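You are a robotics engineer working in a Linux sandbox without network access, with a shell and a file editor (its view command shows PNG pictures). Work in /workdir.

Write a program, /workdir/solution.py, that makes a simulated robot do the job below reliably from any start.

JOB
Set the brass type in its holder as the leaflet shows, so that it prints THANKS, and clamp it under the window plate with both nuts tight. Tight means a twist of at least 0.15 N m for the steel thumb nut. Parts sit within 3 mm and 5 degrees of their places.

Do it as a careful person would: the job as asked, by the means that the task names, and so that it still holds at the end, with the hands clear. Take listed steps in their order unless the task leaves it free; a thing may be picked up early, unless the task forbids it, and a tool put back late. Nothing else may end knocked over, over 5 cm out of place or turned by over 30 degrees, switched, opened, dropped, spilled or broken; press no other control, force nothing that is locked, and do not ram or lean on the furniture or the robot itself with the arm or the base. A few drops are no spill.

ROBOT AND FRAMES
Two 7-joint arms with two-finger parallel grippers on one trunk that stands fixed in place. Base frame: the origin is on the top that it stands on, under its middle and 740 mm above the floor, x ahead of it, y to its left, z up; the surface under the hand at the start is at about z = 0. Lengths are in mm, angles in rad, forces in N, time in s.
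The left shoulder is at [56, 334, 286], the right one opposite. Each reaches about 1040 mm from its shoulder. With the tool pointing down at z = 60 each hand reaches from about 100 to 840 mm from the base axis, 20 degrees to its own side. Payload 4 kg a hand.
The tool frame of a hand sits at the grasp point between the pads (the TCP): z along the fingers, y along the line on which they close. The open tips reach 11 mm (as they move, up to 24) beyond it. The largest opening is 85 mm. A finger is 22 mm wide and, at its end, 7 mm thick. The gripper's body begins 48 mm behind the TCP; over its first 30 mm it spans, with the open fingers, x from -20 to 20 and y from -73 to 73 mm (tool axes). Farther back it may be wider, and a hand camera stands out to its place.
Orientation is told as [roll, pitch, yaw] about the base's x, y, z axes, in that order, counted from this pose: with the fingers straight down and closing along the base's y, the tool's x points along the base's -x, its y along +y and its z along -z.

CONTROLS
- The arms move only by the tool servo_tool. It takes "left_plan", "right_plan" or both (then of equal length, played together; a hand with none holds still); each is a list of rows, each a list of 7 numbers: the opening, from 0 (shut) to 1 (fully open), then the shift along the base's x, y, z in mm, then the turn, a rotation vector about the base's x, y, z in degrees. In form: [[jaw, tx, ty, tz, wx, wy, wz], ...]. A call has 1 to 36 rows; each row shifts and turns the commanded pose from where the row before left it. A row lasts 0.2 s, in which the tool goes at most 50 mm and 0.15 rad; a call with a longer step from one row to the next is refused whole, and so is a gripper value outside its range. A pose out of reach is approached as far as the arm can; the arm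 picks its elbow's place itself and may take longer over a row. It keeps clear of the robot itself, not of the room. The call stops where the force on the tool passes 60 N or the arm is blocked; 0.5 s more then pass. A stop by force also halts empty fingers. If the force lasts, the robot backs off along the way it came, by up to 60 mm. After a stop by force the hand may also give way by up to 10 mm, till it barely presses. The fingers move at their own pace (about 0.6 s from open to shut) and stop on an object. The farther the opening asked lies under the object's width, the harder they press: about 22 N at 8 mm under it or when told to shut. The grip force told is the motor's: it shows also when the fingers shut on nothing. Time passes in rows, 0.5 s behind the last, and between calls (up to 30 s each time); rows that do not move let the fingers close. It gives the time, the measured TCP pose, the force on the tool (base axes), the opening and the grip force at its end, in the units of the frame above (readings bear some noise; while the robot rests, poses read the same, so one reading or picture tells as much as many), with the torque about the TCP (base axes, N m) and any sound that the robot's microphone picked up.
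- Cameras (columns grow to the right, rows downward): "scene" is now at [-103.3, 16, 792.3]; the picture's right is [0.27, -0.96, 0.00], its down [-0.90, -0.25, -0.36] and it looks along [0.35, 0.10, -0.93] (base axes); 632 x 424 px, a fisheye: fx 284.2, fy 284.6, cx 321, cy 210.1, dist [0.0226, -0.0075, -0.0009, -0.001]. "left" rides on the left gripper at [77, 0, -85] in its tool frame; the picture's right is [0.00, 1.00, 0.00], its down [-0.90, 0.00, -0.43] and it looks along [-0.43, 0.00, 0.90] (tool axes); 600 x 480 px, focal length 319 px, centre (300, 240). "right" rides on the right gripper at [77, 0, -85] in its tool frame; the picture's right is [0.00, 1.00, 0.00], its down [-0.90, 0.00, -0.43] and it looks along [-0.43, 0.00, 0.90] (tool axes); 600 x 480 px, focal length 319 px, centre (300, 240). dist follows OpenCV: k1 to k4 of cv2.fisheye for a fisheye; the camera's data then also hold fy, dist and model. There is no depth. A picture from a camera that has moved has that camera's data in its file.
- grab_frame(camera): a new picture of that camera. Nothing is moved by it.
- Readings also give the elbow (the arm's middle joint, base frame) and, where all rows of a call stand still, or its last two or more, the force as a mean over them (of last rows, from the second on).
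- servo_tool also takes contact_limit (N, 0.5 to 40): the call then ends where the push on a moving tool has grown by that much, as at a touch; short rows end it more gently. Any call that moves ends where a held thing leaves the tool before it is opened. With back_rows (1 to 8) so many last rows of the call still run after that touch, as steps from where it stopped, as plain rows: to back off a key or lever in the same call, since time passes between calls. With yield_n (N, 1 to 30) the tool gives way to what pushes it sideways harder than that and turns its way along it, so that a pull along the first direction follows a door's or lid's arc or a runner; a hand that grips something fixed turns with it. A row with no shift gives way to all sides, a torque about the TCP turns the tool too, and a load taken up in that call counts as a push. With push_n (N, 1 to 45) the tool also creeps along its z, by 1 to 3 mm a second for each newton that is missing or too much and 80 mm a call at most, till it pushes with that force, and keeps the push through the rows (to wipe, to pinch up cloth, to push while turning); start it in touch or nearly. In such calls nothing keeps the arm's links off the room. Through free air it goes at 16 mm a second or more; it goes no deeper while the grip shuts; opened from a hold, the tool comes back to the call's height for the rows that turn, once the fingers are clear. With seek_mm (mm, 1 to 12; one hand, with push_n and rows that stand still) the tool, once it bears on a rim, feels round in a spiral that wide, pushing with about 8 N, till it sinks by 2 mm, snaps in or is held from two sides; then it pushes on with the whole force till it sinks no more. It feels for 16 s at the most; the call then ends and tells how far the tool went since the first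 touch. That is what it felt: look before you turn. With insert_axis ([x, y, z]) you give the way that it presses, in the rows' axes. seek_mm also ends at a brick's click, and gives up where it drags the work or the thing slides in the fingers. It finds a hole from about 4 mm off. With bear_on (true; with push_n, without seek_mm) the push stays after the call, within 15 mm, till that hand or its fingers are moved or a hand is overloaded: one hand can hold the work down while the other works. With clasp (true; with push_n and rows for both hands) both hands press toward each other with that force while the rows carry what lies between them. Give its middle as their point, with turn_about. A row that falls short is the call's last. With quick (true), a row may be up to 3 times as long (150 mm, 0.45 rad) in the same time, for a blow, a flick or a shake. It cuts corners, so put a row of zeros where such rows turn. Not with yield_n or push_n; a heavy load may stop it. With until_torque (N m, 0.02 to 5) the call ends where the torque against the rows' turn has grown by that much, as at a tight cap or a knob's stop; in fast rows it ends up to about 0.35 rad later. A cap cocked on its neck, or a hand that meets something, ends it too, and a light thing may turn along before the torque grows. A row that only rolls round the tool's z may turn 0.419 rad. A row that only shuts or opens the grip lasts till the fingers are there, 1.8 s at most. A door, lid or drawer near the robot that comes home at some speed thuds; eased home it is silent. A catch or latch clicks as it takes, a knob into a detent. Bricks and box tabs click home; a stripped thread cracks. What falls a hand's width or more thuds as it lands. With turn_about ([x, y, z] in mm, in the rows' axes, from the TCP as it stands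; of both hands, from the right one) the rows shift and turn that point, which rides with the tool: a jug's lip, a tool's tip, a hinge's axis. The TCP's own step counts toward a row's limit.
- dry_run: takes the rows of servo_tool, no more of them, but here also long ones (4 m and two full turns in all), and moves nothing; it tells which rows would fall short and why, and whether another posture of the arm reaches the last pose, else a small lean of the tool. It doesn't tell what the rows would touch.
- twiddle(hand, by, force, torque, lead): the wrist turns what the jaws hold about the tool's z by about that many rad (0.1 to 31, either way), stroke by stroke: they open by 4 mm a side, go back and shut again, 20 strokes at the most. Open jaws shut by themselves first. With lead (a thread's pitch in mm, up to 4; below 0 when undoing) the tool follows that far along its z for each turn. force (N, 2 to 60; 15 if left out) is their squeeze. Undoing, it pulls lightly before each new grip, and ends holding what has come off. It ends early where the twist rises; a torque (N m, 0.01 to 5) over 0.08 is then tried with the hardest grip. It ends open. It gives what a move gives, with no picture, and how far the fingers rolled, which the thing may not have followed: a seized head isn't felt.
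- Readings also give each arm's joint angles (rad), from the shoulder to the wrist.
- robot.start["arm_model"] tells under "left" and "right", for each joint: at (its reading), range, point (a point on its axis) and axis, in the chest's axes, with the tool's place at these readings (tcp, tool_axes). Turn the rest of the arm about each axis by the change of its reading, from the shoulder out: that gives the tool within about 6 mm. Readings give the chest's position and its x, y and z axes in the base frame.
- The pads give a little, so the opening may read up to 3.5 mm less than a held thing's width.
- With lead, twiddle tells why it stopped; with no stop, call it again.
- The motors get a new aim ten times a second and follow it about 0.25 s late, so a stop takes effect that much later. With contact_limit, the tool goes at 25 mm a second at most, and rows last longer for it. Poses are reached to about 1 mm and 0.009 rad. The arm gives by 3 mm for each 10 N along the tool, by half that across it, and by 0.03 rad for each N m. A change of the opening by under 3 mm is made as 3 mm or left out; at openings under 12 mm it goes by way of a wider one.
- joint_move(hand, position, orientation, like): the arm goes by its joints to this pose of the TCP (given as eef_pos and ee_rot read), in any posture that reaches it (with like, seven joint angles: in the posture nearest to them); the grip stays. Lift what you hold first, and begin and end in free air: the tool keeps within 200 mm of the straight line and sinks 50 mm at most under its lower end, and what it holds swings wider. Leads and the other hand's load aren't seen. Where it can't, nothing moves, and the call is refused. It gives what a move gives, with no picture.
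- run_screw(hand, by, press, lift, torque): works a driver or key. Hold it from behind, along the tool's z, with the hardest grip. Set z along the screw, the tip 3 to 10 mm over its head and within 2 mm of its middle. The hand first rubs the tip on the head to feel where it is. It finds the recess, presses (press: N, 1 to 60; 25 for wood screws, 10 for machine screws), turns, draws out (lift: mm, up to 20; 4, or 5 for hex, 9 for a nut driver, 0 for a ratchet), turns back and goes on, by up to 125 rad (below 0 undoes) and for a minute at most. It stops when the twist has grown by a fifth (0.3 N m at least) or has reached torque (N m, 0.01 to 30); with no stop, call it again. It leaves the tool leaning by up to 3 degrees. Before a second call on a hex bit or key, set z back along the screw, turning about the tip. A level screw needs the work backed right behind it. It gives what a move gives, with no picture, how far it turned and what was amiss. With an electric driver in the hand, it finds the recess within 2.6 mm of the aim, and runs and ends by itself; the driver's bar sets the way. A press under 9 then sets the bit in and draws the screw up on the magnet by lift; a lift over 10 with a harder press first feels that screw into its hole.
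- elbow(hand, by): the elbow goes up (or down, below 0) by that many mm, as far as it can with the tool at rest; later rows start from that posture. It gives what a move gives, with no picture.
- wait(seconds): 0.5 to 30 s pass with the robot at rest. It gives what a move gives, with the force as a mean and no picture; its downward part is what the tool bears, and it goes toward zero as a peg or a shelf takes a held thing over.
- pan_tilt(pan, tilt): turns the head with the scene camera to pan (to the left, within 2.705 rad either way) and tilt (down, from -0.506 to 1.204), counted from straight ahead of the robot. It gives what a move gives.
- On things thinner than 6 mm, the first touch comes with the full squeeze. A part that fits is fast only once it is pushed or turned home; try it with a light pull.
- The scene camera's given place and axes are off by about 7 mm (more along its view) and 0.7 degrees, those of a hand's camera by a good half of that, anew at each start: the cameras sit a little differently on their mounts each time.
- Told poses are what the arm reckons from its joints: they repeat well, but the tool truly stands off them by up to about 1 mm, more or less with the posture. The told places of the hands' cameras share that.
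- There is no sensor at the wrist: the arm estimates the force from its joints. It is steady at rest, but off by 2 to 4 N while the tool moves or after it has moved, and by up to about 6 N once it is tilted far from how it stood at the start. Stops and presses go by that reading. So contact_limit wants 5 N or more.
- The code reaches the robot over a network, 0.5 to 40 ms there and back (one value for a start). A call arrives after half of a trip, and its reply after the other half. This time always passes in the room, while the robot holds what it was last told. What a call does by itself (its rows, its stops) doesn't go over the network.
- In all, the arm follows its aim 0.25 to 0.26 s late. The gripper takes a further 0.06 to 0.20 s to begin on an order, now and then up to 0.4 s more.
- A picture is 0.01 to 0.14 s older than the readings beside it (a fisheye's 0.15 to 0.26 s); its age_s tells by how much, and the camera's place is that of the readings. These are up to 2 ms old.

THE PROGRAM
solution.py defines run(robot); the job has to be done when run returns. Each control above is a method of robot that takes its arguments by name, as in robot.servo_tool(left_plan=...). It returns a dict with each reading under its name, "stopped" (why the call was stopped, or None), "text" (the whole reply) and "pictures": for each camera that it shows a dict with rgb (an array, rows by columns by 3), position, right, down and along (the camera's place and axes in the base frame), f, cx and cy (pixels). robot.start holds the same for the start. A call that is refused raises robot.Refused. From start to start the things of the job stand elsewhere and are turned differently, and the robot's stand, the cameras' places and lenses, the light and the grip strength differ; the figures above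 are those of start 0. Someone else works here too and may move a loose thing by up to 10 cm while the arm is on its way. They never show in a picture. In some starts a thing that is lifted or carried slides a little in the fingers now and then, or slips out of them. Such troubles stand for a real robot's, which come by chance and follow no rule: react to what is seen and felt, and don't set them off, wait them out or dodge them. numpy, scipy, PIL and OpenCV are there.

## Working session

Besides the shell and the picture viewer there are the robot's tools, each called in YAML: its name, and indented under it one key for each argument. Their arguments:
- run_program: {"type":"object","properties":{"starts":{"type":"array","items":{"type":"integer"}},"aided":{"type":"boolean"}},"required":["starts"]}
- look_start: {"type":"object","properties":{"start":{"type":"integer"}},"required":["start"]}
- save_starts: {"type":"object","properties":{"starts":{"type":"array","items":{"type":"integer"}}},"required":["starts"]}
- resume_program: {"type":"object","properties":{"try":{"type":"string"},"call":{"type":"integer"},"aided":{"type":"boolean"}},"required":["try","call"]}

Start 0 reads:
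clock: 0.0
left_eef_pos: [455.8, 295.9, 249.6]
left_ee_rot: [-0.002, 0.0, 0.002]
left_ft_force: [0.0, 0.0, 0.0]
left_ft_torque: [0.0, 0.0, 0.0]
left_width: 85.3
left_grip_force: 0.0
left_joint angles: [-0.752, 0.63, -1.354, 1.709, 0.632, 1.332, 2.417]
left_elbow: [229.9, 503.1, 630.0]
right_eef_pos: [446.5, -110.5, 300.5]
right_ee_rot: [-0.002, -0.001, 0.004]
right_ft_force: [0.0, 0.0, 0.0]
right_ft_torque: [0.0, 0.0, 0.0]
right_width: 85.3
right_grip_force: 0.1
right_joint angles: [0.105, 0.401, -0.613, 1.454, 0.234, 1.36, 2.416]
right_elbow: [221.2, -320.0, 674.8]
chest position: [-0.0, -0.1, 285.9]
chest axes: [[1.0, 0.0, 0.0], [0.0, 1.0, 0.0], [0.0, 0.0, 1.0]]
head pan, tilt: [0.274, 1.201]
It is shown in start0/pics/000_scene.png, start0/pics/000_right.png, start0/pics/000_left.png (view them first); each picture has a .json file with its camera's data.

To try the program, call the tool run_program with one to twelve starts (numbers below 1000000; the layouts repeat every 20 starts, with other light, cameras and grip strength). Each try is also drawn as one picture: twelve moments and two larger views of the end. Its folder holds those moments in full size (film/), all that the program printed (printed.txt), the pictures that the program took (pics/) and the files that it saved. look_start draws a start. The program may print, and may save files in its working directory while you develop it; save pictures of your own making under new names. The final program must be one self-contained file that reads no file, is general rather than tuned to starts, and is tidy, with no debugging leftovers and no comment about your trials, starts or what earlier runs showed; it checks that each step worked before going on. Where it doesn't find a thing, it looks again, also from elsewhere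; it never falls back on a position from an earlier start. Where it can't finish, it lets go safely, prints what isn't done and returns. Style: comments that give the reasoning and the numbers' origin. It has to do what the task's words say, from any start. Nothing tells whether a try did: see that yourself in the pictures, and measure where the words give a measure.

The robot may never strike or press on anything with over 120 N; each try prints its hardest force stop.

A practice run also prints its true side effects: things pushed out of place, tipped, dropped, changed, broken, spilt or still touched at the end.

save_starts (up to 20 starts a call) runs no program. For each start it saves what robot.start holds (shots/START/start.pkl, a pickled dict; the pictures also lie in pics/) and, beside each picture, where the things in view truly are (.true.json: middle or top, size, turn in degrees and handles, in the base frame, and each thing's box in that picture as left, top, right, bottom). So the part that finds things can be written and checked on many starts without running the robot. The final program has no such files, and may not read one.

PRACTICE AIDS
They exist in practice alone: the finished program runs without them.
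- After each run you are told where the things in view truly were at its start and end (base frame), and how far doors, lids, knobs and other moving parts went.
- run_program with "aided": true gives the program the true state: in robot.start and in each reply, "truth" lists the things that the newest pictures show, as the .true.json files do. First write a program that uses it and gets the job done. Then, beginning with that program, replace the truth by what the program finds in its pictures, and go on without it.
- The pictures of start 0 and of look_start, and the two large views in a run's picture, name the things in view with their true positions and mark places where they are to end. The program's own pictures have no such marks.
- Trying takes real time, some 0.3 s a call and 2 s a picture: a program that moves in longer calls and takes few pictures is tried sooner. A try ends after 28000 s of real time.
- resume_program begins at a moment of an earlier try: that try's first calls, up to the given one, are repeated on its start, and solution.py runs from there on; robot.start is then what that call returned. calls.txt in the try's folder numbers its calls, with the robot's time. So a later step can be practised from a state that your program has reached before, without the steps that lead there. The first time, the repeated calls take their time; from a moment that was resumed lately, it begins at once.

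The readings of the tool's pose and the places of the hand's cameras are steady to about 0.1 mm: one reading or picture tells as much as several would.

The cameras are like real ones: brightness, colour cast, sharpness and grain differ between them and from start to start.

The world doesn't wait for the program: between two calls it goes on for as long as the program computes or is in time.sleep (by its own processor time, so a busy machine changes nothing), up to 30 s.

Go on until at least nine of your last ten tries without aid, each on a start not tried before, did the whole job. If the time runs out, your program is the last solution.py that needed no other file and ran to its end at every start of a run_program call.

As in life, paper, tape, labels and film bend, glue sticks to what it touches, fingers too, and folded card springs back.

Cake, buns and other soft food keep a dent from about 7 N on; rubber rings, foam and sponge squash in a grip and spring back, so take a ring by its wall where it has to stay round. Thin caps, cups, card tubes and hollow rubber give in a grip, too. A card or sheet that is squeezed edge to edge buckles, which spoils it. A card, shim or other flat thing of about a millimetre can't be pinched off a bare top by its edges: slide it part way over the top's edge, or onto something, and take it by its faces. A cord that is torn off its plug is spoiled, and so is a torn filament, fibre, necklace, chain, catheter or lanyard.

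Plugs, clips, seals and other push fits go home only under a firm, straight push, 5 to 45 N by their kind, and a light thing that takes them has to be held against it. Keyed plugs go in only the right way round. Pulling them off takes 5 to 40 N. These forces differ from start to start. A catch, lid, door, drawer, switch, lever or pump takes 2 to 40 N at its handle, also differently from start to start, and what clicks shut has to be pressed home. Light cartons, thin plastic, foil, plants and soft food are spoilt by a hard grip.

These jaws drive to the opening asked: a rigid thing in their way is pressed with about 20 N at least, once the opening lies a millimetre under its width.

```bash
cd /workdir; ls -laR . | head -50; cat start0/pics/*.json; nproc; free -g; python3 -V; pip list 2>/dev/null | head -50
```

```text
.:
total 16
drwxr-xr-x  4 agent agent 4096 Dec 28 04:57 .
drwxr-xr-x 22 root  root  4096 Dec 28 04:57 ..
drwxr-xr-x  2 agent agent 4096 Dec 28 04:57 pics
drwxr-xr-x  3 agent agent 4096 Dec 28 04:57 start0

./pics:
total 8
drwxr-xr-x 2 agent agent 4096 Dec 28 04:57 .
drwxr-xr-x 4 agent agent 4096 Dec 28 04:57 ..

./start0:
total 12
drwxr-xr-x 3 agent agent 4096 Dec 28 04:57 .
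drwxr-xr-x 4 agent agent 4096 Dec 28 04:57 ..
drwxr-xr-x 2 agent agent 4096 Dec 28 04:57 pics

./start0/pics:
total 1152
drwxr-xr-x 2 agent agent   4096 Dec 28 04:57 .
drwxr-xr-x 3 agent agent   4096 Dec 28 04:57 ..
-rw-r--r-- 1 agent agent    192 Jan  1  1970 000_left.json
-rw-r--r-- 1 agent agent 332403 Jan  1  1970 000_left.png
-rw-r--r-- 1 agent agent    195 Jan  1  1970 000_right.json
-rw-r--r-- 1 agent agent 413838 Jan  1  1970 000_right.png
-rw-r--r-- 1 agent agent    271 Jan  1  1970 000_scene.json
-rw-r--r-- 1 agent agent 405488 Jan  1  1970 000_scene.png
{"position": [377.8, 296.2, 334.3], "right": [-0.0007, 1.0, -0.0027], "down": [0.903, 0.0018, 0.4296], "along": [0.4296, -0.0021, -0.903], "f": 319.3, "cx": 300.0, "cy": 240.0, "age_s": 0.045}{"position": [369.6, -111.0, 384.8], "right": [-0.0022, 1.0, -0.0041], "down": [0.9024, 0.0037, 0.4308], "along": [0.4308, -0.0028, -0.9024], "f": 319.3, "cx": 300.0, "cy": 240.0, "age_s": 0.029}{"position": [-103.3, 16.0, 792.3], "right": [0.2708, -0.9626, 0.0], "down": [-0.8972, -0.2524, -0.3624], "along": [0.3488, 0.0981, -0.932], "f": 284.2, "cx": 321.0, "cy": 210.1, "fy": 284.6, "dist": [0.0226, -0.0075, -0.0009, -0.001], "model": "fisheye", "age_s": 0.174}2
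               total        used        free      shared  buff/cache   available
Mem:               3           0           3           0           0           3
Swap:              0           0           0
Python 3.13.15
```

View /workdir/start0/pics/000_scene.png

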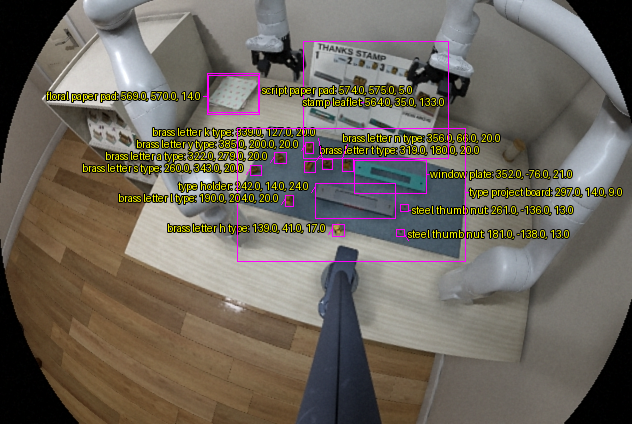

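View /workdir/start0/pics/000_right.png

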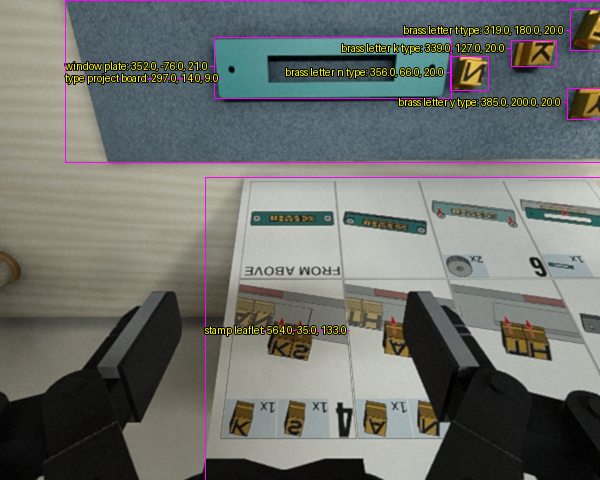

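View /workdir/start0/pics/000_left.png

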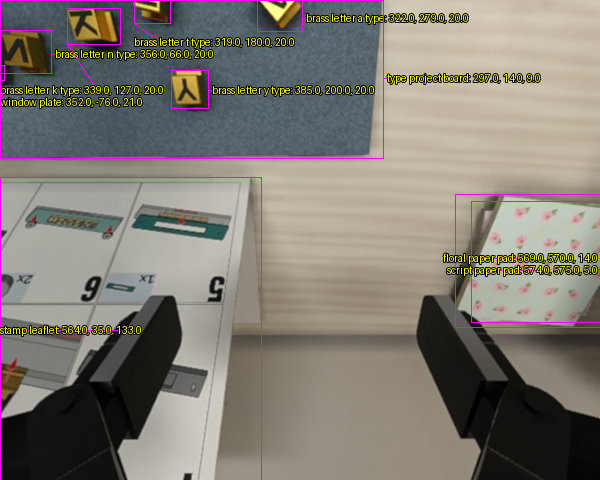

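save_starts:
  starts: [0,1,2,3,4,5,6,7,8,9,10,11,12,13,14,15,16,17,18,19]

```text
shots/0: start.pkl, pics/000_scene.true.json, pics/000_right.true.json, pics/000_left.true.json
shots/1: start.pkl, pics/000_scene.true.json, pics/000_right.true.json, pics/000_left.true.json
shots/2: start.pkl, pics/000_scene.true.json, pics/000_right.true.json, pics/000_left.true.json
shots/3: start.pkl, pics/000_scene.true.json, pics/000_right.true.json, pics/000_left.true.json
shots/4: start.pkl, pics/000_scene.true.json, pics/000_right.true.json, pics/000_left.true.json
shots/5: start.pkl, pics/000_scene.true.json, pics/000_right.true.json, pics/000_left.true.json
shots/6: start.pkl, pics/000_scene.true.json, pics/000_right.true.json, pics/000_left.true.json
shots/7: start.pkl, pics/000_scene.true.json, pics/000_right.true.json, pics/000_left.true.json
shots/8: start.pkl, pics/000_scene.true.json, pics/000_right.true.json, pics/000_left.true.json
shots/9: start.pkl, pics/000_scene.true.json, pics/000_right.true.json, pics/000_left.true.json
shots/10: start.pkl, pics/000_scene.true.json, pics/000_right.true.json, pics/000_left.true.json
shots/11: start.pkl, pics/000_scene.true.json, pics/000_right.true.json, pics/000_left.true.json
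shots/12: start.pkl, pics/000_scene.true.json, pics/000_right.true.json, pics/000_left.true.json
shots/13: start.pkl, pics/000_scene.true.json, pics/000_right.true.json, pics/000_left.true.json
shots/14: start.pkl, pics/000_scene.true.json, pics/000_right.true.json, pics/000_left.true.json
shots/15: start.pkl, pics/000_scene.true.json, pics/000_right.true.json, pics/000_left.true.json
shots/16: start.pkl, pics/000_scene.true.json, pics/000_right.true.json, pics/000_left.true.json
shots/17: start.pkl, pics/000_scene.true.json, pics/000_right.true.json, pics/000_left.true.json
shots/18: start.pkl, pics/000_scene.true.json, pics/000_right.true.json, pics/000_left.true.json
shots/19: start.pkl, pics/000_scene.true.json, pics/000_right.true.json, pics/000_left.true.json
```

```bash
cd /workdir; ls shots/0 shots/0/pics; cat shots/0/pics/000_scene.true.json; echo; python3 -c "
import pickle,numpy as np
d=pickle.load(open('shots/0/start.pkl','rb'))
for k,v in d.items():
    if k=='pictures':
        for c,p in v.items(): print(c,{a:(b.shape if hasattr(b,'shape') else b) for a,b in p.items()})
    else: print(k,repr(v))
import cv2,scipy,PIL;print(cv2.__version__,scipy.__version__,PIL.__version__,np.__version__)
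"; python3 -c "import matplotlib; print(matplotlib.__version__)"; python3 -c "import torch"; python3 -c "import sklearn"; python3 -c "import mujoco"
```

```text
shots/0:
pics
start.pkl

shots/0/pics:
000_left.json
000_left.png
000_left.true.json
000_right.json
000_right.png
000_right.true.json
000_scene.json
000_scene.png
000_scene.true.json
{"time_s": 0.0, "things": [{"name": "type holder", "centre": [242.0, 14.0, 24.0], "size": [236.0, 46.0, 32.0], "yaw": -90.0, "tilt": 0, "foot_top_z": [8.0, 40.0], "box": [315, 183, 395, 218]}, {"name": "brass letter t type", "centre": [319.0, 180.0, 20.0], "size": [20.0, 30.0, 23.0], "yaw": -102.0, "tilt": 0, "foot_top_z": [8.0, 31.0], "box": [304, 161, 315, 172]}, {"name": "brass letter h type", "centre": [139.0, 41.0, 17.0], "size": [21.0, 30.0, 23.0], "yaw": 126.0, "tilt": 24, "foot_top_z": [-1.0, 35.0], "box": [332, 224, 344, 236]}, {"name": "brass letter a type", "centre": [322.0, 279.0, 20.0], "size": [23.0, 30.0, 23.0], "yaw": -46.0, "tilt": 0, "foot_top_z": [8.0, 31.0], "box": [274, 152, 286, 163]}, {"name": "brass letter n type", "centre": [356.0, 66.0, 20.0], "size": [22.0, 30.0, 23.0], "yaw": -95.0, "tilt": 0, "foot_top_z": [8.0, 31.0], "box": [342, 158, 353, 171]}, {"name": "brass letter k type", "centre": [339.0, 127.0, 20.0], "size": [20.0, 30.0, 23.0], "yaw": -178.0, "tilt": 0, "foot_top_z": [8.0, 31.0], "box": [322, 159, 332, 169]}, {"name": "brass letter s type", "centre": [260.0, 343.0, 20.0], "size": [18.0, 30.0, 23.0], "yaw": -144.0, "tilt": 0, "foot_top_z": [8.0, 31.0], "box": [250, 165, 261, 175]}, {"name": "window plate", "centre": [352.0, -76.0, 21.0], "size": [232.0, 52.0, 5.0], "yaw": -90.0, "tilt": 0, "foot_top_z": [18.0, 23.0], "box": [354, 160, 426, 193]}, {"name": "steel thumb nut", "centre": [181.0, -138.0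, 13.0], "size": [23.0, 22.0, 10.0], "yaw": 71.0, "tilt": 0, "foot_top_z": [8.0, 18.0], "box": [396, 229, 404, 236]}, {"name": "steel thumb nut", "centre": [261.0, -136.0, 13.0], "size": [23.0, 22.0, 10.0], "yaw": 62.0, "tilt": 0, "foot_top_z": [8.0, 18.0], "box": [400, 204, 408, 211]}, {"name": "brass letter y type", "centre": [385.0, 200.0, 20.0], "size": [22.0, 30.0, 23.0], "yaw": -89.0, "tilt": 0, "foot_top_z": [8.0, 31.0], "box": [305, 142, 313, 153]}, {"name": "stamp leaflet", "centre": [564.0, 35.0, 133.0], "size": [420.0, 193.0, 265.0], "yaw": -90.0, "tilt": 0, "foot_top_z": [0.0, 265.0], "box": [303, 41, 448, 158]}, {"name": "type project board", "centre": [297.0, 14.0, 9.0], "size": [700.0, 300.0, 18.0], "yaw": -90.0, "tilt": 0, "foot_top_z": [0.0, 18.0], "box": [237, 128, 465, 261]}, {"name": "brass letter l type", "centre": [190.0, 204.0, 20.0], "size": [17.0, 30.0, 23.0], "yaw": -85.0, "tilt": 0, "foot_top_z": [8.0, 31.0], "box": [285, 195, 293, 206]}, {"name": "floral paper pad", "centre": [569.0, 570.0, 14.0], "size": [152.0, 152.0, 9.0], "yaw": -97.0, "tilt": 0, "foot_top_z": [9.0, 18.0], "box": [207, 73, 259, 114]}, {"name": "script paper pad", "centre": [574.0, 575.0, 5.0], "size": [152.0, 152.0, 9.0], "yaw": -86.0, "tilt": 0, "foot_top_z": [0.0, 9.0], "box": [208, 75, 258, 112]}]}
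stopped None
text 'clock: 0.0\nleft_eef_pos: [455.8, 295.9, 249.6]\nleft_ee_rot: [-0.002, 0.0, 0.002]\nleft_ft_force: [0.0, 0.0, 0.0]\nleft_ft_torque: [0.0, 0.0, 0.0]\nleft_width: 85.3\nleft_grip_force: 0.0\nleft_joint angles: [-0.752, 0.63, -1.354, 1.709, 0.632, 1.332, 2.417]\nleft_elbow: [229.9, 503.1, 630.0]\nright_eef_pos: [446.5, -110.5, 300.5]\nright_ee_rot: [-0.002, -0.001, 0.004]\nright_ft_force: [0.0, 0.0, 0.0]\nright_ft_torque: [0.0, 0.0, 0.0]\nright_width: 85.3\nright_grip_force: 0.1\nright_joint angles: [0.105, 0.401, -0.613, 1.454, 0.234, 1.36, 2.416]\nright_elbow: [221.2, -320.0, 674.8]\nchest position: [-0.0, -0.1, 285.9]\nchest axes: [[1.0, 0.0, 0.0], [0.0, 1.0, 0.0], [0.0, 0.0, 1.0]]\nhead pan, tilt: [0.274, 1.201]'
clock 0.0
left_eef_pos [455.8, 295.9, 249.6]
left_ee_rot [-0.002, 0.0, 0.002]
left_ft_force [0.0, 0.0, 0.0]
left_ft_torque [0.0, 0.0, 0.0]
left_width 85.3
left_grip_force 0.0
left_joint angles [-0.752, 0.63, -1.354, 1.709, 0.632, 1.332, 2.417]
left_elbow [229.9, 503.1, 630.0]
right_eef_pos [446.5, -110.5, 300.5]
right_ee_rot [-0.002, -0.001, 0.004]
right_ft_force [0.0, 0.0, 0.0]
right_ft_torque [0.0, 0.0, 0.0]
right_width 85.3
right_grip_force 0.1
right_joint angles [0.105, 0.401, -0.613, 1.454, 0.234, 1.36, 2.416]
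right_elbow [221.2, -320.0, 674.8]
chest position [-0.0, -0.1, 285.9]
chest axes [[1.0, 0.0, 0.0], [0.0, 1.0, 0.0], [0.0, 0.0, 1.0]]
head pan, tilt [0.274, 1.201]
scene {'position': (3,), 'right': (3,), 'down': (3,), 'along': (3,), 'f': 284.2, 'cx': 321.0, 'cy': 210.1, 'fy': 284.6, 'dist': (4,), 'model': 'fisheye', 'age_s': 0.174, 'rgb': (424, 632, 3)}
right {'position': (3,), 'right': (3,), 'down': (3,), 'along': (3,), 'f': 319.3, 'cx': 300.0, 'cy': 240.0, 'age_s': 0.029, 'rgb': (480, 600, 3)}
left {'position': (3,), 'right': (3,), 'down': (3,), 'along': (3,), 'f': 319.3, 'cx': 300.0, 'cy': 240.0, 'age_s': 0.045, 'rgb': (480, 600, 3)}
arm_model {'left': {'at': [-0.75206, 0.62919, -1.35403, 1.70815, 0.63181, 1.33221, 2.41658], 'range': [[-3.05433, 3.05433], [-2.19911, 2.19911], [-3.05433, 3.05433], [0.03491, 2.53073], [-3.05433, 3.05433], [-2.04204, 2.04204], [-3.05433, 3.05433]], 'point': [[60.0, 330.0, -128.3], [56.3, 333.9, 0.0], [142.4, 423.2, 170.1], [230.1, 503.3, 343.9], [379.0, 364.7, 298.3], [456.0, 296.3, 273.3], [455.8, 296.0, 105.9]], 'axis': [[0.0, 0.0, -1.0], [-0.6831, 0.7303, 0.0], [0.4298, 0.4021, 0.8085], [0.4297, 0.6964, -0.5748], [0.7278, -0.6439, -0.236], [0.6625, 0.7491, -0.0011], [-0.0004, -0.001, -1.0]], 'slides': [False, False, False, False, False, False, False], 'tcp': [455.8, 295.9, -36.2], 'tool_axes': [[-1.0, -0.001, 0.0004], [-0.001, 1.0, -0.001], [-0.0004, -0.001, -1.0]]}, 'right': {'at': [0.10472, 0.40143, -0.61279, 1.45351, 0.2344, 1.36014, 2.41519], 'range': [[-3.05433, 3.05433], [-2.19911, 2.19911], [-3.05433, 3.05433], [0.03491, 2.53073], [-3.05433, 3.05433], [-2.04204, 2.04204], [-3.05433, 3.05433]], 'point': [[60.0, -330.0, -128.3], [60.6, -335.3, 0.0], [143.0, -333.1, 193.7], [220.8, -319.7, 388.8], [369.0, -179.1, 346.5], [446.1, -110.1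, 324.3], [446.2, -110.3, 156.8]], 'axis': [[0.0, 0.0, 1.0], [-0.1046, 0.9945, 0.0], [-0.3886, -0.0409, -0.9205], [-0.612, 0.7583, 0.2247], [-0.7295, -0.651, 0.2098], [-0.6662, 0.7458, -0.0025], [-0.0011, 0.0023, 1.0]], 'slides': [False, False, False, False, False, False, False], 'tcp': [446.4, -110.6, 14.8], 'tool_axes': [[-1.0, -0.0028, -0.0011], [-0.0028, 1.0, -0.0023], [0.0011, -0.0023, -1.0]]}}
4.12.0 1.16.1 12.3.0 2.3.5Traceback (most recent call last):
  File "<string>", line 1, in <module>
    import matplotlib; print(matplotlib.__version__)
    ^^^^^^^^^^^^^^^^^
ModuleNotFoundError: No module named 'matplotlib'
Traceback (most recent call last):
  File "<string>", line 1, in <module>
    import torch
ModuleNotFoundError: No module named 'torch'
Traceback (most recent call last):
  File "<string>", line 1, in <module>
    import sklearn
ModuleNotFoundError: No module named 'sklearn'
```

```bash
cd /workdir; python3 -c "
import json
for s in range(20):
    d=json.load(open(f'shots/{s}/pics/000_scene.true.json'))
    print('---',s)
    for t in d['things']:
        print('  ',t['name'].replace('brass letter ',''),t['centre'],t['size'],t['yaw'],t['tilt'],t['foot_top_z'], {k:v for k,v in t.items() if k not in ('name','centre','size','yaw','tilt','foot_top_z','box')} or '')
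" | head -150
python3 -c "
import pickle,numpy as np,cv2
ims=[]
for s in range(20):
    d=pickle.load(open(f'shots/{s}/start.pkl','rb'))
    im=d['pictures']['scene']['rgb'][:,:,::-1].copy()
    cv2.putText(im,str(s),(10,30),0,1,(0,255,255),2)
    ims.append(im)
    print(s,d['left_eef_pos'],d['right_eef_pos'],d['head pan, tilt'],d['chest position'],d['pictures']['scene']['position'],d['pictures']['left']['f'],d['pictures']['right']['f'])
import os;os.makedirs('w',exist_ok=True)
for k in range(0,20,6):
    g=ims[k:k+6]
    while len(g)<6:g.append(np.zeros_like(ims[0]))
    cv2.imwrite(f'w/sc{k}.png',np.vstack([np.hstack(g[:3]),np.hstack(g[3:])]))
"
```

```text
--- 0
   type holder [242.0, 14.0, 24.0] [236.0, 46.0, 32.0] -90.0 0 [8.0, 40.0] 
   t type [319.0, 180.0, 20.0] [20.0, 30.0, 23.0] -102.0 0 [8.0, 31.0] 
   h type [139.0, 41.0, 17.0] [21.0, 30.0, 23.0] 126.0 24 [-1.0, 35.0] 
   a type [322.0, 279.0, 20.0] [23.0, 30.0, 23.0] -46.0 0 [8.0, 31.0] 
   n type [356.0, 66.0, 20.0] [22.0, 30.0, 23.0] -95.0 0 [8.0, 31.0] 
   k type [339.0, 127.0, 20.0] [20.0, 30.0, 23.0] -178.0 0 [8.0, 31.0] 
   s type [260.0, 343.0, 20.0] [18.0, 30.0, 23.0] -144.0 0 [8.0, 31.0] 
   window plate [352.0, -76.0, 21.0] [232.0, 52.0, 5.0] -90.0 0 [18.0, 23.0] 
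   steel thumb nut [181.0, -138.0, 13.0] [23.0, 22.0, 10.0] 71.0 0 [8.0, 18.0] 
   steel thumb nut [261.0, -136.0, 13.0] [23.0, 22.0, 10.0] 62.0 0 [8.0, 18.0] 
   y type [385.0, 200.0, 20.0] [22.0, 30.0, 23.0] -89.0 0 [8.0, 31.0] 
   stamp leaflet [564.0, 35.0, 133.0] [420.0, 193.0, 265.0] -90.0 0 [0.0, 265.0] 
   type project board [297.0, 14.0, 9.0] [700.0, 300.0, 18.0] -90.0 0 [0.0, 18.0] 
   l type [190.0, 204.0, 20.0] [17.0, 30.0, 23.0] -85.0 0 [8.0, 31.0] 
   floral paper pad [569.0, 570.0, 14.0] [152.0, 152.0, 9.0] -97.0 0 [9.0, 18.0] 
   script paper pad [574.0, 575.0, 5.0] [152.0, 152.0, 9.0] -86.0 0 [0.0, 9.0] 
--- 1
   type holder [225.0, -22.0, 24.0] [236.0, 46.0, 32.0] -88.0 0 [8.0, 40.0] 
   t type [334.0, 101.0, 20.0] [20.0, 30.0, 23.0] 105.0 0 [8.0, 31.0] 
   h type [138.0, 59.0, 20.0] [21.0, 30.0, 23.0] -26.0 0 [8.0, 31.0] 
   a type [250.0, 274.0, 20.0] [23.0, 30.0, 23.0] -144.0 0 [8.0, 31.0] 
   n type [300.0, 187.0, 20.0] [22.0, 30.0, 23.0] -90.0 0 [8.0, 31.0] 
   k type [272.0, 11.0, 20.0] [20.0, 30.0, 23.0] -178.0 0 [8.0, 31.0] 
   s type [236.0, 147.0, 20.0] [18.0, 30.0, 23.0] -91.0 0 [8.0, 31.0] 
   window plate [338.0, -109.0, 21.0] [232.0, 52.0, 5.0] -88.0 0 [18.0, 23.0] 
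   steel thumb nut [158.0, 115.0, 13.0] [23.0, 22.0, 10.0] 164.0 0 [8.0, 18.0] 
   steel thumb nut [402.0, -68.0, 13.0] [23.0, 22.0, 10.0] 141.0 0 [8.0, 18.0] 
   stamp leaflet [564.0, -27.0, 133.0] [420.0, 193.0, 265.0] -92.0 0 [0.0, 265.0] 
   type project board [280.0, -21.0, 9.0] [700.0, 300.0, 18.0] -88.0 0 [0.0, 18.0] 
   y type [366.0, 167.0, 20.0] [22.0, 30.0, 23.0] -87.0 0 [8.0, 31.0] 
   floral paper pad [569.0, 520.0, 14.0] [152.0, 152.0, 9.0] -97.0 0 [9.0, 18.0] 
   script paper pad [574.0, 525.0, 5.0] [152.0, 152.0, 9.0] -86.0 0 [0.0, 9.0] 
   l type [170.0, 167.0, 20.0] [17.0, 30.0, 23.0] -84.0 0 [8.0, 31.0] 
--- 2
   type holder [281.0, -31.0, 24.0] [236.0, 46.0, 32.0] -90.0 0 [8.0, 40.0] 
   t type [436.0, 48.0, 20.0] [20.0, 30.0, 23.0] -75.0 0 [8.0, 31.0] 
   h type [218.0, 81.0, 20.0] [21.0, 30.0, 23.0] 162.0 0 [8.0, 31.0] 
   a type [355.0, 238.0, 20.0] [23.0, 30.0, 23.0] 58.0 0 [8.0, 31.0] 
   n type [383.0, 64.0, 20.0] [22.0, 30.0, 23.0] -20.0 0 [8.0, 31.0] 
   k type [472.0, 140.0, 20.0] [20.0, 30.0, 23.0] -116.0 0 [8.0, 31.0] 
   s type [295.0, 278.0, 20.0] [18.0, 30.0, 23.0] 72.0 0 [8.0, 31.0] 
   window plate [390.0, -121.0, 21.0] [232.0, 52.0, 5.0] -90.0 0 [18.0, 23.0] 
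   steel thumb nut [153.0, -167.0, 5.0] [23.0, 22.0, 10.0] 69.0 0 [0.0, 10.0] 
   steel thumb nut [333.0, -38.0, 13.0] [23.0, 22.0, 10.0] 59.0 0 [8.0, 18.0] 
   stamp leaflet [616.0, -37.0, 133.0] [420.0, 193.0, 265.0] -90.0 0 [0.0, 265.0] 
   type project board [336.0, -31.0, 9.0] [700.0, 300.0, 18.0] -90.0 0 [0.0, 18.0] 
   y type [427.0, 153.0, 20.0] [22.0, 30.0, 23.0] -89.0 0 [8.0, 31.0] 
   l type [232.0, 160.0, 20.0] [17.0, 30.0, 23.0] -86.0 0 [8.0, 31.0] 
--- 3
   type holder [283.0, 7.0, 24.0] [236.0, 46.0, 32.0] 91.0 0 [8.0, 40.0] 
   t type [299.0, 203.0, 20.0] [20.0, 30.0, 23.0] -138.0 0 [8.0, 31.0] 
   h type [143.0, 59.0, 12.0] [21.0, 30.0, 23.0] 111.0 0 [0.0, 23.0] 
   a type [355.0, 276.0, 20.0] [23.0, 30.0, 23.0] -111.0 0 [8.0, 31.0] 
   n type [405.0, 124.0, 20.0] [22.0, 30.0, 23.0] 26.0 0 [8.0, 31.0] 
   k type [343.0, -93.0, 20.0] [20.0, 30.0, 23.0] 180.0 0 [8.0, 31.0] 
   s type [458.0, 268.0, 20.0] [18.0, 30.0, 23.0] 2.0 0 [8.0, 31.0] 
   window plate [394.0, -55.0, 21.0] [232.0, 52.0, 5.0] -90.0 0 [18.0, 23.0] 
   steel thumb nut [155.0, -38.0, 5.0] [23.0, 22.0, 10.0] 105.0 0 [0.0, 10.0] 
   steel thumb nut [459.0, -98.0, 13.0] [23.0, 22.0, 10.0] 49.0 0 [8.0, 18.0] 
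   stamp leaflet [607.0, 73.0, 133.0] [420.0, 193.0, 265.0] -89.0 0 [0.0, 265.0] 
   type project board [339.0, 35.0, 9.0] [700.0, 300.0, 18.0] -90.0 0 [0.0, 18.0] 
   y type [429.0, 220.0, 20.0] [22.0, 30.0, 23.0] -89.0 0 [8.0, 31.0] 
   l type [234.0, 226.0, 20.0] [17.0, 30.0, 23.0] -86.0 0 [8.0, 31.0] 
   floral paper pad [619.0, 570.0, 14.0] [152.0, 152.0, 9.0] -97.0 0 [9.0, 18.0] 
   script paper pad [624.0, 575.0, 5.0] [152.0, 152.0, 9.0] -86.0 0 [0.0, 9.0] 
--- 4
   type holder [284.0, -15.0, 24.0] [236.0, 46.0, 32.0] -90.0 0 [8.0, 40.0] 
   t type [427.0, 66.0, 20.0] [20.0, 30.0, 23.0] 26.0 0 [8.0, 31.0] 
   h type [218.0, -80.0, 20.0] [21.0, 30.0, 23.0] 33.0 0 [8.0, 31.0] 
   a type [347.0, 272.0, 20.0] [23.0, 30.0, 23.0] -103.0 0 [8.0, 31.0] 
   n type [371.0, 97.0, 20.0] [22.0, 30.0, 23.0] -105.0 0 [8.0, 31.0] 
   k type [320.0, -181.0, 20.0] [20.0, 30.0, 23.0] 131.0 0 [8.0, 31.0] 
   s type [299.0, 154.0, 20.0] [18.0, 30.0, 23.0] -93.0 0 [8.0, 31.0] 
   window plate [394.0, -105.0, 21.0] [232.0, 52.0, 5.0] -90.0 0 [18.0, 23.0] 
   steel thumb nut [147.0, -98.0, 5.0] [23.0, 22.0, 10.0] 0.0 0 [0.0, 10.0] 
   steel thumb nut [338.0, -88.0, 13.0] [23.0, 22.0, 10.0] 28.0 0 [8.0, 18.0] 
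   stamp leaflet [611.0, -45.0, 133.0] [420.0, 193.0, 265.0] -90.0 0 [0.0, 265.0] 
   y type [429.0, 170.0, 20.0] [22.0, 30.0, 23.0] -89.0 0 [8.0, 31.0] 
   type project board [339.0, -15.0, 9.0] [700.0, 300.0, 18.0] -90.0 0 [0.0, 18.0] 
   l type [234.0, 176.0, 20.0] [17.0, 30.0, 23.0] -86.0 0 [8.0, 31.0] 
--- 5
   type holder [234.0, -65.0, 24.0] [236.0, 46.0, 32.0] -90.0 0 [8.0, 40.0] 
   t type [436.0, -45.0, 20.0] [20.0, 30.0, 23.0] 103.0 0 [8.0, 31.0] 
   a type [384.0, 161.0, 20.0] [23.0, 30.0, 23.0] 87.0 0 [8.0, 31.0] 
   n type [374.0, 79.0, 20.0] [22.0, 30.0, 23.0] -51.0 0 [8.0, 31.0] 
   k type [416.0, -189.0, 20.0] [20.0, 30.0, 23.0] -46.0 0 [8.0, 31.0] 
   s type [288.0, 212.0, 20.0] [18.0, 30.0, 23.0] -83.0 0 [8.0, 31.0] 
   window plate [344.0, -155.0, 21.0] [232.0, 52.0, 5.0] -90.0 0 [18.0, 23.0] 
   steel thumb nut [64.0, -162.0, 5.0] [23.0, 22.0, 10.0] 30.0 0 [0.0, 10.0] 
   steel thumb nut [427.0, -117.0, 13.0] [23.0, 22.0, 10.0] -65.0 0 [8.0, 18.0] 
   stamp leaflet [570.0, -55.0, 133.0] [420.0, 193.0, 265.0] -90.0 0 [0.0, 265.0] 
   y type [379.0, 120.0, 20.0] [22.0, 30.0, 23.0] -89.0 0 [8.0, 31.0] 
   type project board [289.0, -65.0, 9.0] [700.0, 300.0, 18.0] -90.0 0 [0.0, 18.0] 
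   l type [184.0, 126.0, 20.0] [17.0, 30.0, 23.0] -86.0 0 [8.0, 31.0] 
--- 6
   type holder [234.0, -115.0, 24.0] [236.0, 46.0, 32.0] -90.0 0 [8.0, 40.0] 
   t type [286.0, 45.0, 20.0] [20.0, 30.0, 23.0] 19.0 0 [8.0, 31.0] 
   h type [122.0, 17.0, 15.0] [21.0, 30.0, 23.0] -17.0 26 [0.0, 30.0] 
   a type [325.0, 147.0, 20.0] [23.0, 30.0, 23.0] 135.0 0 [8.0, 31.0] 
   n type [434.0, 74.0, 20.0] [22.0, 30.0, 23.0] -122.0 0 [8.0, 31.0] 
   k type [357.0, 29.0, 20.0] [20.0, 30.0, 23.0] 85.0 0 [8.0, 31.0] 
   s type [380.0, 120.0, 20.0] [18.0, 30.0, 23.0] 21.0 0 [8.0, 31.0] 
   window plate [344.0, -205.0, 21.0] [232.0, 52.0, 5.0] -90.0 0 [18.0, 23.0] 
   steel thumb nut [130.0, -99.0, 9.0] [23.0, 22.0, 10.0] -100.0 25 [-1.0, 19.0] 
   steel thumb nut [260.0, -277.0, 13.0] [23.0, 22.0, 10.0] 113.0 0 [8.0, 18.0] 
   stamp leaflet [570.0, -106.0, 133.0] [420.0, 193.0, 265.0] -90.0 0 [0.0, 265.0] 
   y type [379.0, 70.0, 20.0] [22.0, 30.0, 23.0] -89.0 0 [8.0, 31.0] 
   type project board [289.0, -115.0, 9.0] [700.0, 300.0, 18.0] -90.0 0 [0.0, 18.0] 
   l type [184.0, 76.0, 20.0] [17.0, 30.0, 23.0] -86.0 0 [8.0, 31.0] 
--- 7
   type holder [284.0, 6.0, 24.0] [236.0, 46.0, 32.0] -92.0 0 [8.0, 40.0] 
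   t type [365.0, 197.0, 20.0] [20.0, 30.0, 23.0] 148.0 0 [8.0, 31.0] 
   h type [70.0, 169.0, 12.0] [21.0, 30.0, 23.0] -151.0 0 [0.0, 23.0] 
   a type [296.0, 298.0, 20.0] [23.0, 30.0, 23.0] 150.0 0 [8.0, 31.0] 
   n type [309.0, 182.0, 20.0] [22.0, 30.0, 23.0] -177.0 0 [8.0, 31.0] 
   k type [484.0, 76.0, 20.0] [20.0, 30.0, 23.0] 8.0 0 [8.0, 31.0] 
   s type [439.0, 231.0, 20.0] [18.0, 30.0, 23.0] 115.0 0 [8.0, 31.0] 
   window plate [391.0, -87.0, 21.0] [232.0, 52.0, 5.0] -92.0 0 [18.0, 23.0] 
   steel thumb nut [183.0, 139.0, 9.0] [23.0, 22.0, 10.0] 8.0 24 [-1.0, 19.0] 
   steel thumb nut [332.0, -43.0, 13.0] [23.0, 22.0, 10.0] 94.0 0 [8.0, 18.0] 
   type project board [339.0, 4.0, 9.0] [700.0, 300.0, 18.0] -92.0 0 [0.0, 18.0] 
   stamp leaflet [620.0, 3.0, 133.0] [420.0, 193.0, 265.0] -90.0 0 [0.0, 265.0] 
   floral paper pad [619.0, 520.0, 14.0] [152.0, 152.0, 9.0] -97.0 0 [9.0, 18.0] 
   y type [434.0, 186.0, 20.0] [22.0, 30.0, 23.0] -91.0 0 [8.0, 31.0] 
   script paper pad [624.0, 525.0, 5.0] [152.0, 152.0, 9.0] -86.0 0 [0.0, 9.0] 
   l type [240.0, 198.0, 20.0] [17.0, 30.0, 23.0] -87.0 0 [8.0, 31.0] 
--- 8
   type holder [292.0, 67.0, 24.0] [236.0, 46.0, 32.0] -2.0 0 [8.0, 40.0] 
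   t type [503.0, -23.0, 10.0] [20.0, 30.0, 23.0] 1.0 90 [0.0, 20.0] 
   h type [31.0, 150.0, 12.0] [21.0, 30.0, 23.0] -76.0 0 [0.0, 23.0] 
   a type [356.0, 258.0, 20.0] [23.0, 30.0, 23.0] 58.0 0 [8.0, 31.0] 
   n type [321.0, -84.0, 20.0] [22.0, 30.0, 23.0] 96.0 0 [8.0, 31.0] 
   k type [479.0, 79.0, 20.0] [20.0, 30.0, 23.0] -179.0 0 [8.0, 31.0] 
   s type [450.0, 225.0, 20.0] [18.0, 30.0, 23.0] 110.0 0 [8.0, 31.0] 
   window plate [394.0, -105.0, 21.0] [232.0, 52.0, 5.0] -90.0 0 [18.0, 23.0] 
   steel thumb nut [185.0, -207.0, 11.0] [23.0, 22.0, 10.0] -26.0 47 [-2.0, 25.0] 
   steel thumb nut [336.0, 11.0, 13.0] [23.0, 22.0, 10.0] 96.0 0 [8.0, 18.0] 
   y type [429.0, 170.0, 20.0] [22.0, 30.0, 23.0] -89.0 0 [8.0, 31.0] 
   type project board [339.0, -15.0, 9.0] [700.0, 300.0, 18.0] -90.0 0 [0.0, 18.0] 
   stamp leaflet [614.0, -15.0, 133.0] [420.0, 193.0, 265.0] -90.0 0 [0.0, 265.0] 
   l type [234.0, 176.0, 20.0] [17.0, 30.0, 23.0] -86.0 0 [8.0, 31.0] 
   floral paper pad [619.0, 520.0, 14.0] [152.0, 152.0, 9.0] -97.0 0 [9.0, 18.0] 
   script paper pad [624.0, 525.0, 5.0] [152.0, 152.0, 9.0] -86.0 0 [0.0, 9.0] 
--- 9
   type holder [282.0, 6.0, 24.0] [236.0, 46.0, 32.0] -89.0 0 [8.0, 40.0] 
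   t type [399.0, 114.0, 20.0] [20.0, 30.0, 23.0] 153.0 0 [8.0, 31.0] 
   h type [237.0, 281.0, 20.0] [21.0, 30.0, 23.0] -146.0 0 [8.0, 31.0] 
   a type [414.0, 292.0, 20.0] [23.0, 30.0, 23.0] -85.0 0 [8.0, 31.0] 
   n type [485.0, -9.0, 20.0] [22.0, 30.0, 23.0] -55.0 0 [8.0, 31.0] 
0 [455.8, 295.9, 249.6] [446.5, -110.5, 300.5] [0.274, 1.201] [-0.0, -0.1, 285.9] [-103.3   16.   792.3] 319.3 319.3
1 [430.2, 424.8, 341.4] [455.1, -68.5, 265.9] [0.4, 1.201] [0.1, 0.1, 285.7] [-105.8   22.9  792.4] 319.3 319.3
2 [402.3, 223.0, 357.7] [444.1, -119.4, 281.9] [-0.449, 0.791] [0.2, -0.0, 285.9] [-81.9 -37.7 822.5] 319.3 319.3
3 [441.7, 318.3, 305.1] [456.7, -53.4, 255.7] [0.583, 1.201] [0.0, 0.2, 285.8] [-110.9   32.4  792.3] 319.3 319.3
4 [402.7, 222.4, 328.4] [437.5, -140.7, 316.4] [-0.534, 1.201] [-0.1, -0.2, 285.7] [-109.3  -29.9  792.3] 319.3 319.3
5 [434.4, 150.1, 303.4] [436.2, -146.2, 279.6] [-0.117, 1.026] [0.1, -0.2, 285.9] [-88.2  -8.5 803.8] 319.3 319.3
6 [437.5, 140.7, 351.2] [467.2, -278.9, 251.8] [0.456, 1.201] [0.1, -0.0, 285.9] [-107.1   25.8  792.4] 319.3 319.3
7 [440.3, 446.6, 300.7] [375.4, 27.0, 322.6] [-0.087, 1.044] [0.1, 0.1, 285.9] [-89.3  -6.2 802.5] 319.3 319.3
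8 [482.1, 250.7, 330.6] [364.7, -93.4, 350.3] [-0.236, 0.939] [-0.0, -0.1, 285.7] [-83.9 -18.2 810.4] 319.3 319.3
9 [451.9, 301.7, 263.5] [535.9, -89.2, 252.2] [0.445, 0.955] [-0.1, 0.2, 285.9] [-90.3  33.2 809.2] 319.3 319.3
10 [357.3, 547.7, 344.6] [375.5, 15.6, 346.9] [0.059, 1.059] [-0.0, 0.1, 285.6] [-89.    4.2 799.3] 319.3 319.3
11 [442.9, 315.5, 348.7] [374.9, -28.8, 341.6] [-0.12, 1.201] [0.1, -0.0, 285.7] [-101.5   -7.   792.4] 319.3 319.3
12 [429.6, 162.7, 314.6] [440.4, -132.6, 318.6] [-0.606, 1.201] [-0.0, -0.0, 285.7] [-111.6  -33.5  792.4] 319.3 319.3
13 [415.7, 197.0, 356.6] [443.1, -122.0, 334.1] [-0.396, 1.105] [-0.1, 0.0, 285.9] [-98.7 -25.6 798.3] 319.3 319.3
14 [396.8, 232.4, 353.7] [445.0, -115.4, 257.1] [0.312, 1.201] [-0.2, 0.1, 286.0] [-104.    18.1  792.3] 319.3 319.3
15 [484.0, 247.6, 257.0] [435.7, -148.2, 267.6] [-0.138, 1.183] [0.0, 0.0, 285.9] [-100.3   -8.3  793.3] 319.3 319.3
16 [494.7, 224.0, 249.2] [431.0, -159.5, 342.3] [0.464, 1.112] [0.1, -0.0, 285.6] [-101.1   29.5  797.8] 319.3 319.3
17 [489.3, 234.9, 247.7] [483.7, -247.8, 283.4] [0.3, 1.201] [0.2, -0.0, 285.7] [-103.8   17.4  792.4] 319.3 319.3
18 [517.9, 375.9, 254.7] [454.3, -68.8, 255.3] [-0.276, 1.201] [0.1, -0.1, 286.0] [-103.4  -16.1  792.4] 319.3 319.3
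19 [445.0, 115.7, 308.9] [481.8, -364.7, 292.3] [-0.45, 1.136] [-0.0, 0.1, 285.9] [-102.4  -27.9  796.3] 319.3 319.3Exception ignored on flushing sys.stdout:
BrokenPipeError: [Errno 32] Broken pipe
```

```bash
cd /workdir; python3 -c "
import json
for s in range(20):
    T={}
    for c in ('scene','left','right'):
        d=json.load(open(f'shots/{s}/pics/000_{c}.true.json'))
        for t in d['things']: T[(t['name'],tuple(t['centre']))]=t
    o=[]
    for t in sorted(T.values(),key=lambda t:t['name']):
        n=t['name'].replace('brass letter ','').replace(' type','').replace('type ','').replace('steel thumb ','').replace('window ','').replace('project ','').replace('stamp ','')
        if 'pad' in n: continue
        if s<9: continue
        c=t['centre']
        o.append(f\"{n}({c[0]:.0f},{c[1]:.0f},{c[2]:.0f},y{t['yaw']:.0f}\"+(f\",TILT{t['tilt']}\" if t['tilt'] else '')+')')
    if o: print(s,' '.join(o))
"
```

```text
9 a(414,292,20,y-85) h(237,281,20,y-146) k(343,-70,20,y10) l(227,196,20,y-84) n(485,-9,20,y-55) s(344,276,20,y81) t(399,114,20,y153) y(423,195,20,y-88) leaflet(614,-15,133,y-90) nut(235,-130,13,y-24) nut(330,-168,13,y95) holder(282,6,24,y-89) board(337,7,9,y-89) plate(394,-81,21,y-89)
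10 a(365,283,20,y-82) h(169,164,20,y-26) k(336,168,20,y-60) l(189,234,20,y-87) n(320,248,20,y-92) s(240,297,20,y67) t(437,171,20,y-162) y(384,225,20,y-90) leaflet(568,71,133,y-90) nut(159,33,13,y-89) nut(255,-116,13,y-63) holder(237,42,24,y-91) board(292,41,9,y-91) plate(345,-49,21,y-91)
11 a(240,234,20,y-179) h(171,285,20,y33) k(453,-51,10,y169,TILT90) l(174,156,20,y-85) n(420,95,20,y110) s(354,208,20,y54) t(338,39,20,y158) y(369,152,20,y-88) leaflet(569,-34,133,y-90) nut(86,-133,5,y117) nut(279,25,13,y-2) holder(226,-34,24,y-90) board(281,-34,9,y-90) plate(337,-123,21,y-90)
12 a(317,224,20,y-62) h(20,205,12,y132) k(392,-2,20,y89) l(184,126,20,y-86) n(388,56,20,y147) s(244,144,20,y140) t(410,-70,20,y-114) y(379,120,20,y-89) leaflet(564,-65,133,y-90) nut(172,-198,13,y-46) nut(432,-202,13,y-137) holder(234,-65,24,y-90) board(289,-65,9,y-90) plate(344,-155,21,y-90)
13 a(328,267,20,y107) h(217,244,20,y103) k(386,152,20,y179) l(233,132,20,y-84) n(344,-60,20,y167) s(396,240,20,y-78) t(346,38,20,y93) y(428,130,20,y-88) leaflet(614,-15,133,y-90) nut(190,-169,10,y40,TILT31) nut(342,-229,13,y-13) holder(288,-58,24,y-89) board(343,-57,9,y-89) plate(400,-145,21,y-89)
14 a(410,252,20,y-48) h(166,252,11,y178,TILT90) k(480,-29,20,y-107) l(234,176,20,y-86) n(488,138,20,y161) s(479,214,20,y-51) t(473,46,20,y127) y(429,170,20,y-89) leaflet(614,-15,133,y-90) nut(261,-269,13,y-61) nut(483,-128,13,y99) holder(279,-1,24,y-77) board(339,-15,9,y-90) plate(394,-105,21,y-90)
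15 a(319,279,20,y-40) h(95,-24,12,y164) k(397,39,20,y86) l(184,176,20,y-86) n(294,71,20,y-129) s(260,262,20,y-69) t(424,-42,20,y-61) y(379,170,20,y-89) leaflet(571,-24,133,y-90) nut(81,-91,5,y54) nut(280,-202,13,y-70) holder(234,-15,24,y-90) board(289,-15,9,y-90) plate(344,-105,21,y-90)
16 a(288,171,20,y-25) h(58,103,12,y30) k(432,14,20,y-121) l(184,126,20,y-86) n(433,83,20,y-140) s(227,205,20,y-167) t(365,28,20,y-13) y(379,120,20,y-89) leaflet(564,-65,133,y-90) nut(135,-159,11,y99,TILT40) nut(259,-265,13,y-90) holder(234,-65,24,y-90) board(289,-65,9,y-90) plate(344,-155,21,y-90)
17 a(351,189,20,y154) h(140,41,12,y-102) k(352,-8,20,y117) l(234,76,20,y-86) n(480,86,20,y2) s(425,130,20,y159) t(414,-41,20,y-137) y(429,70,20,y-89) leaflet(614,-102,133,y-91) nut(143,-50,5,y-85) nut(337,-270,13,y93) holder(284,-115,24,y-90) board(339,-115,9,y-90) plate(394,-205,21,y-90)
18 a(353,190,20,y172) h(173,292,20,y-166) k(350,29,20,y-130) l(180,135,20,y-84) n(433,109,20,y145) s(284,225,20,y-166) t(430,-150,20,y72) y(375,133,20,y-88) leaflet(564,-65,133,y-90) nut(68,-237,5,y-85) nut(274,-224,13,y-83) holder(234,-55,24,y-89) board(289,-54,9,y-89) plate(346,-143,21,y-89)
19 a(369,139,20,y34) h(95,-39,12,y-24) k(326,-42,20,y-113) l(184,76,20,y-86) n(314,92,20,y-91) s(293,205,20,y-58) t(411,-120,20,y105) y(379,70,20,y-89) lace bobbin(594,-675,45,y90) leaflet(555,-127,133,y-89) nut(76,-246,5,y144) nut(398,-292,13,y92) holder(234,-115,24,y-90) board(289,-115,9,y-90) plate(344,-205,21,y-90)
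```

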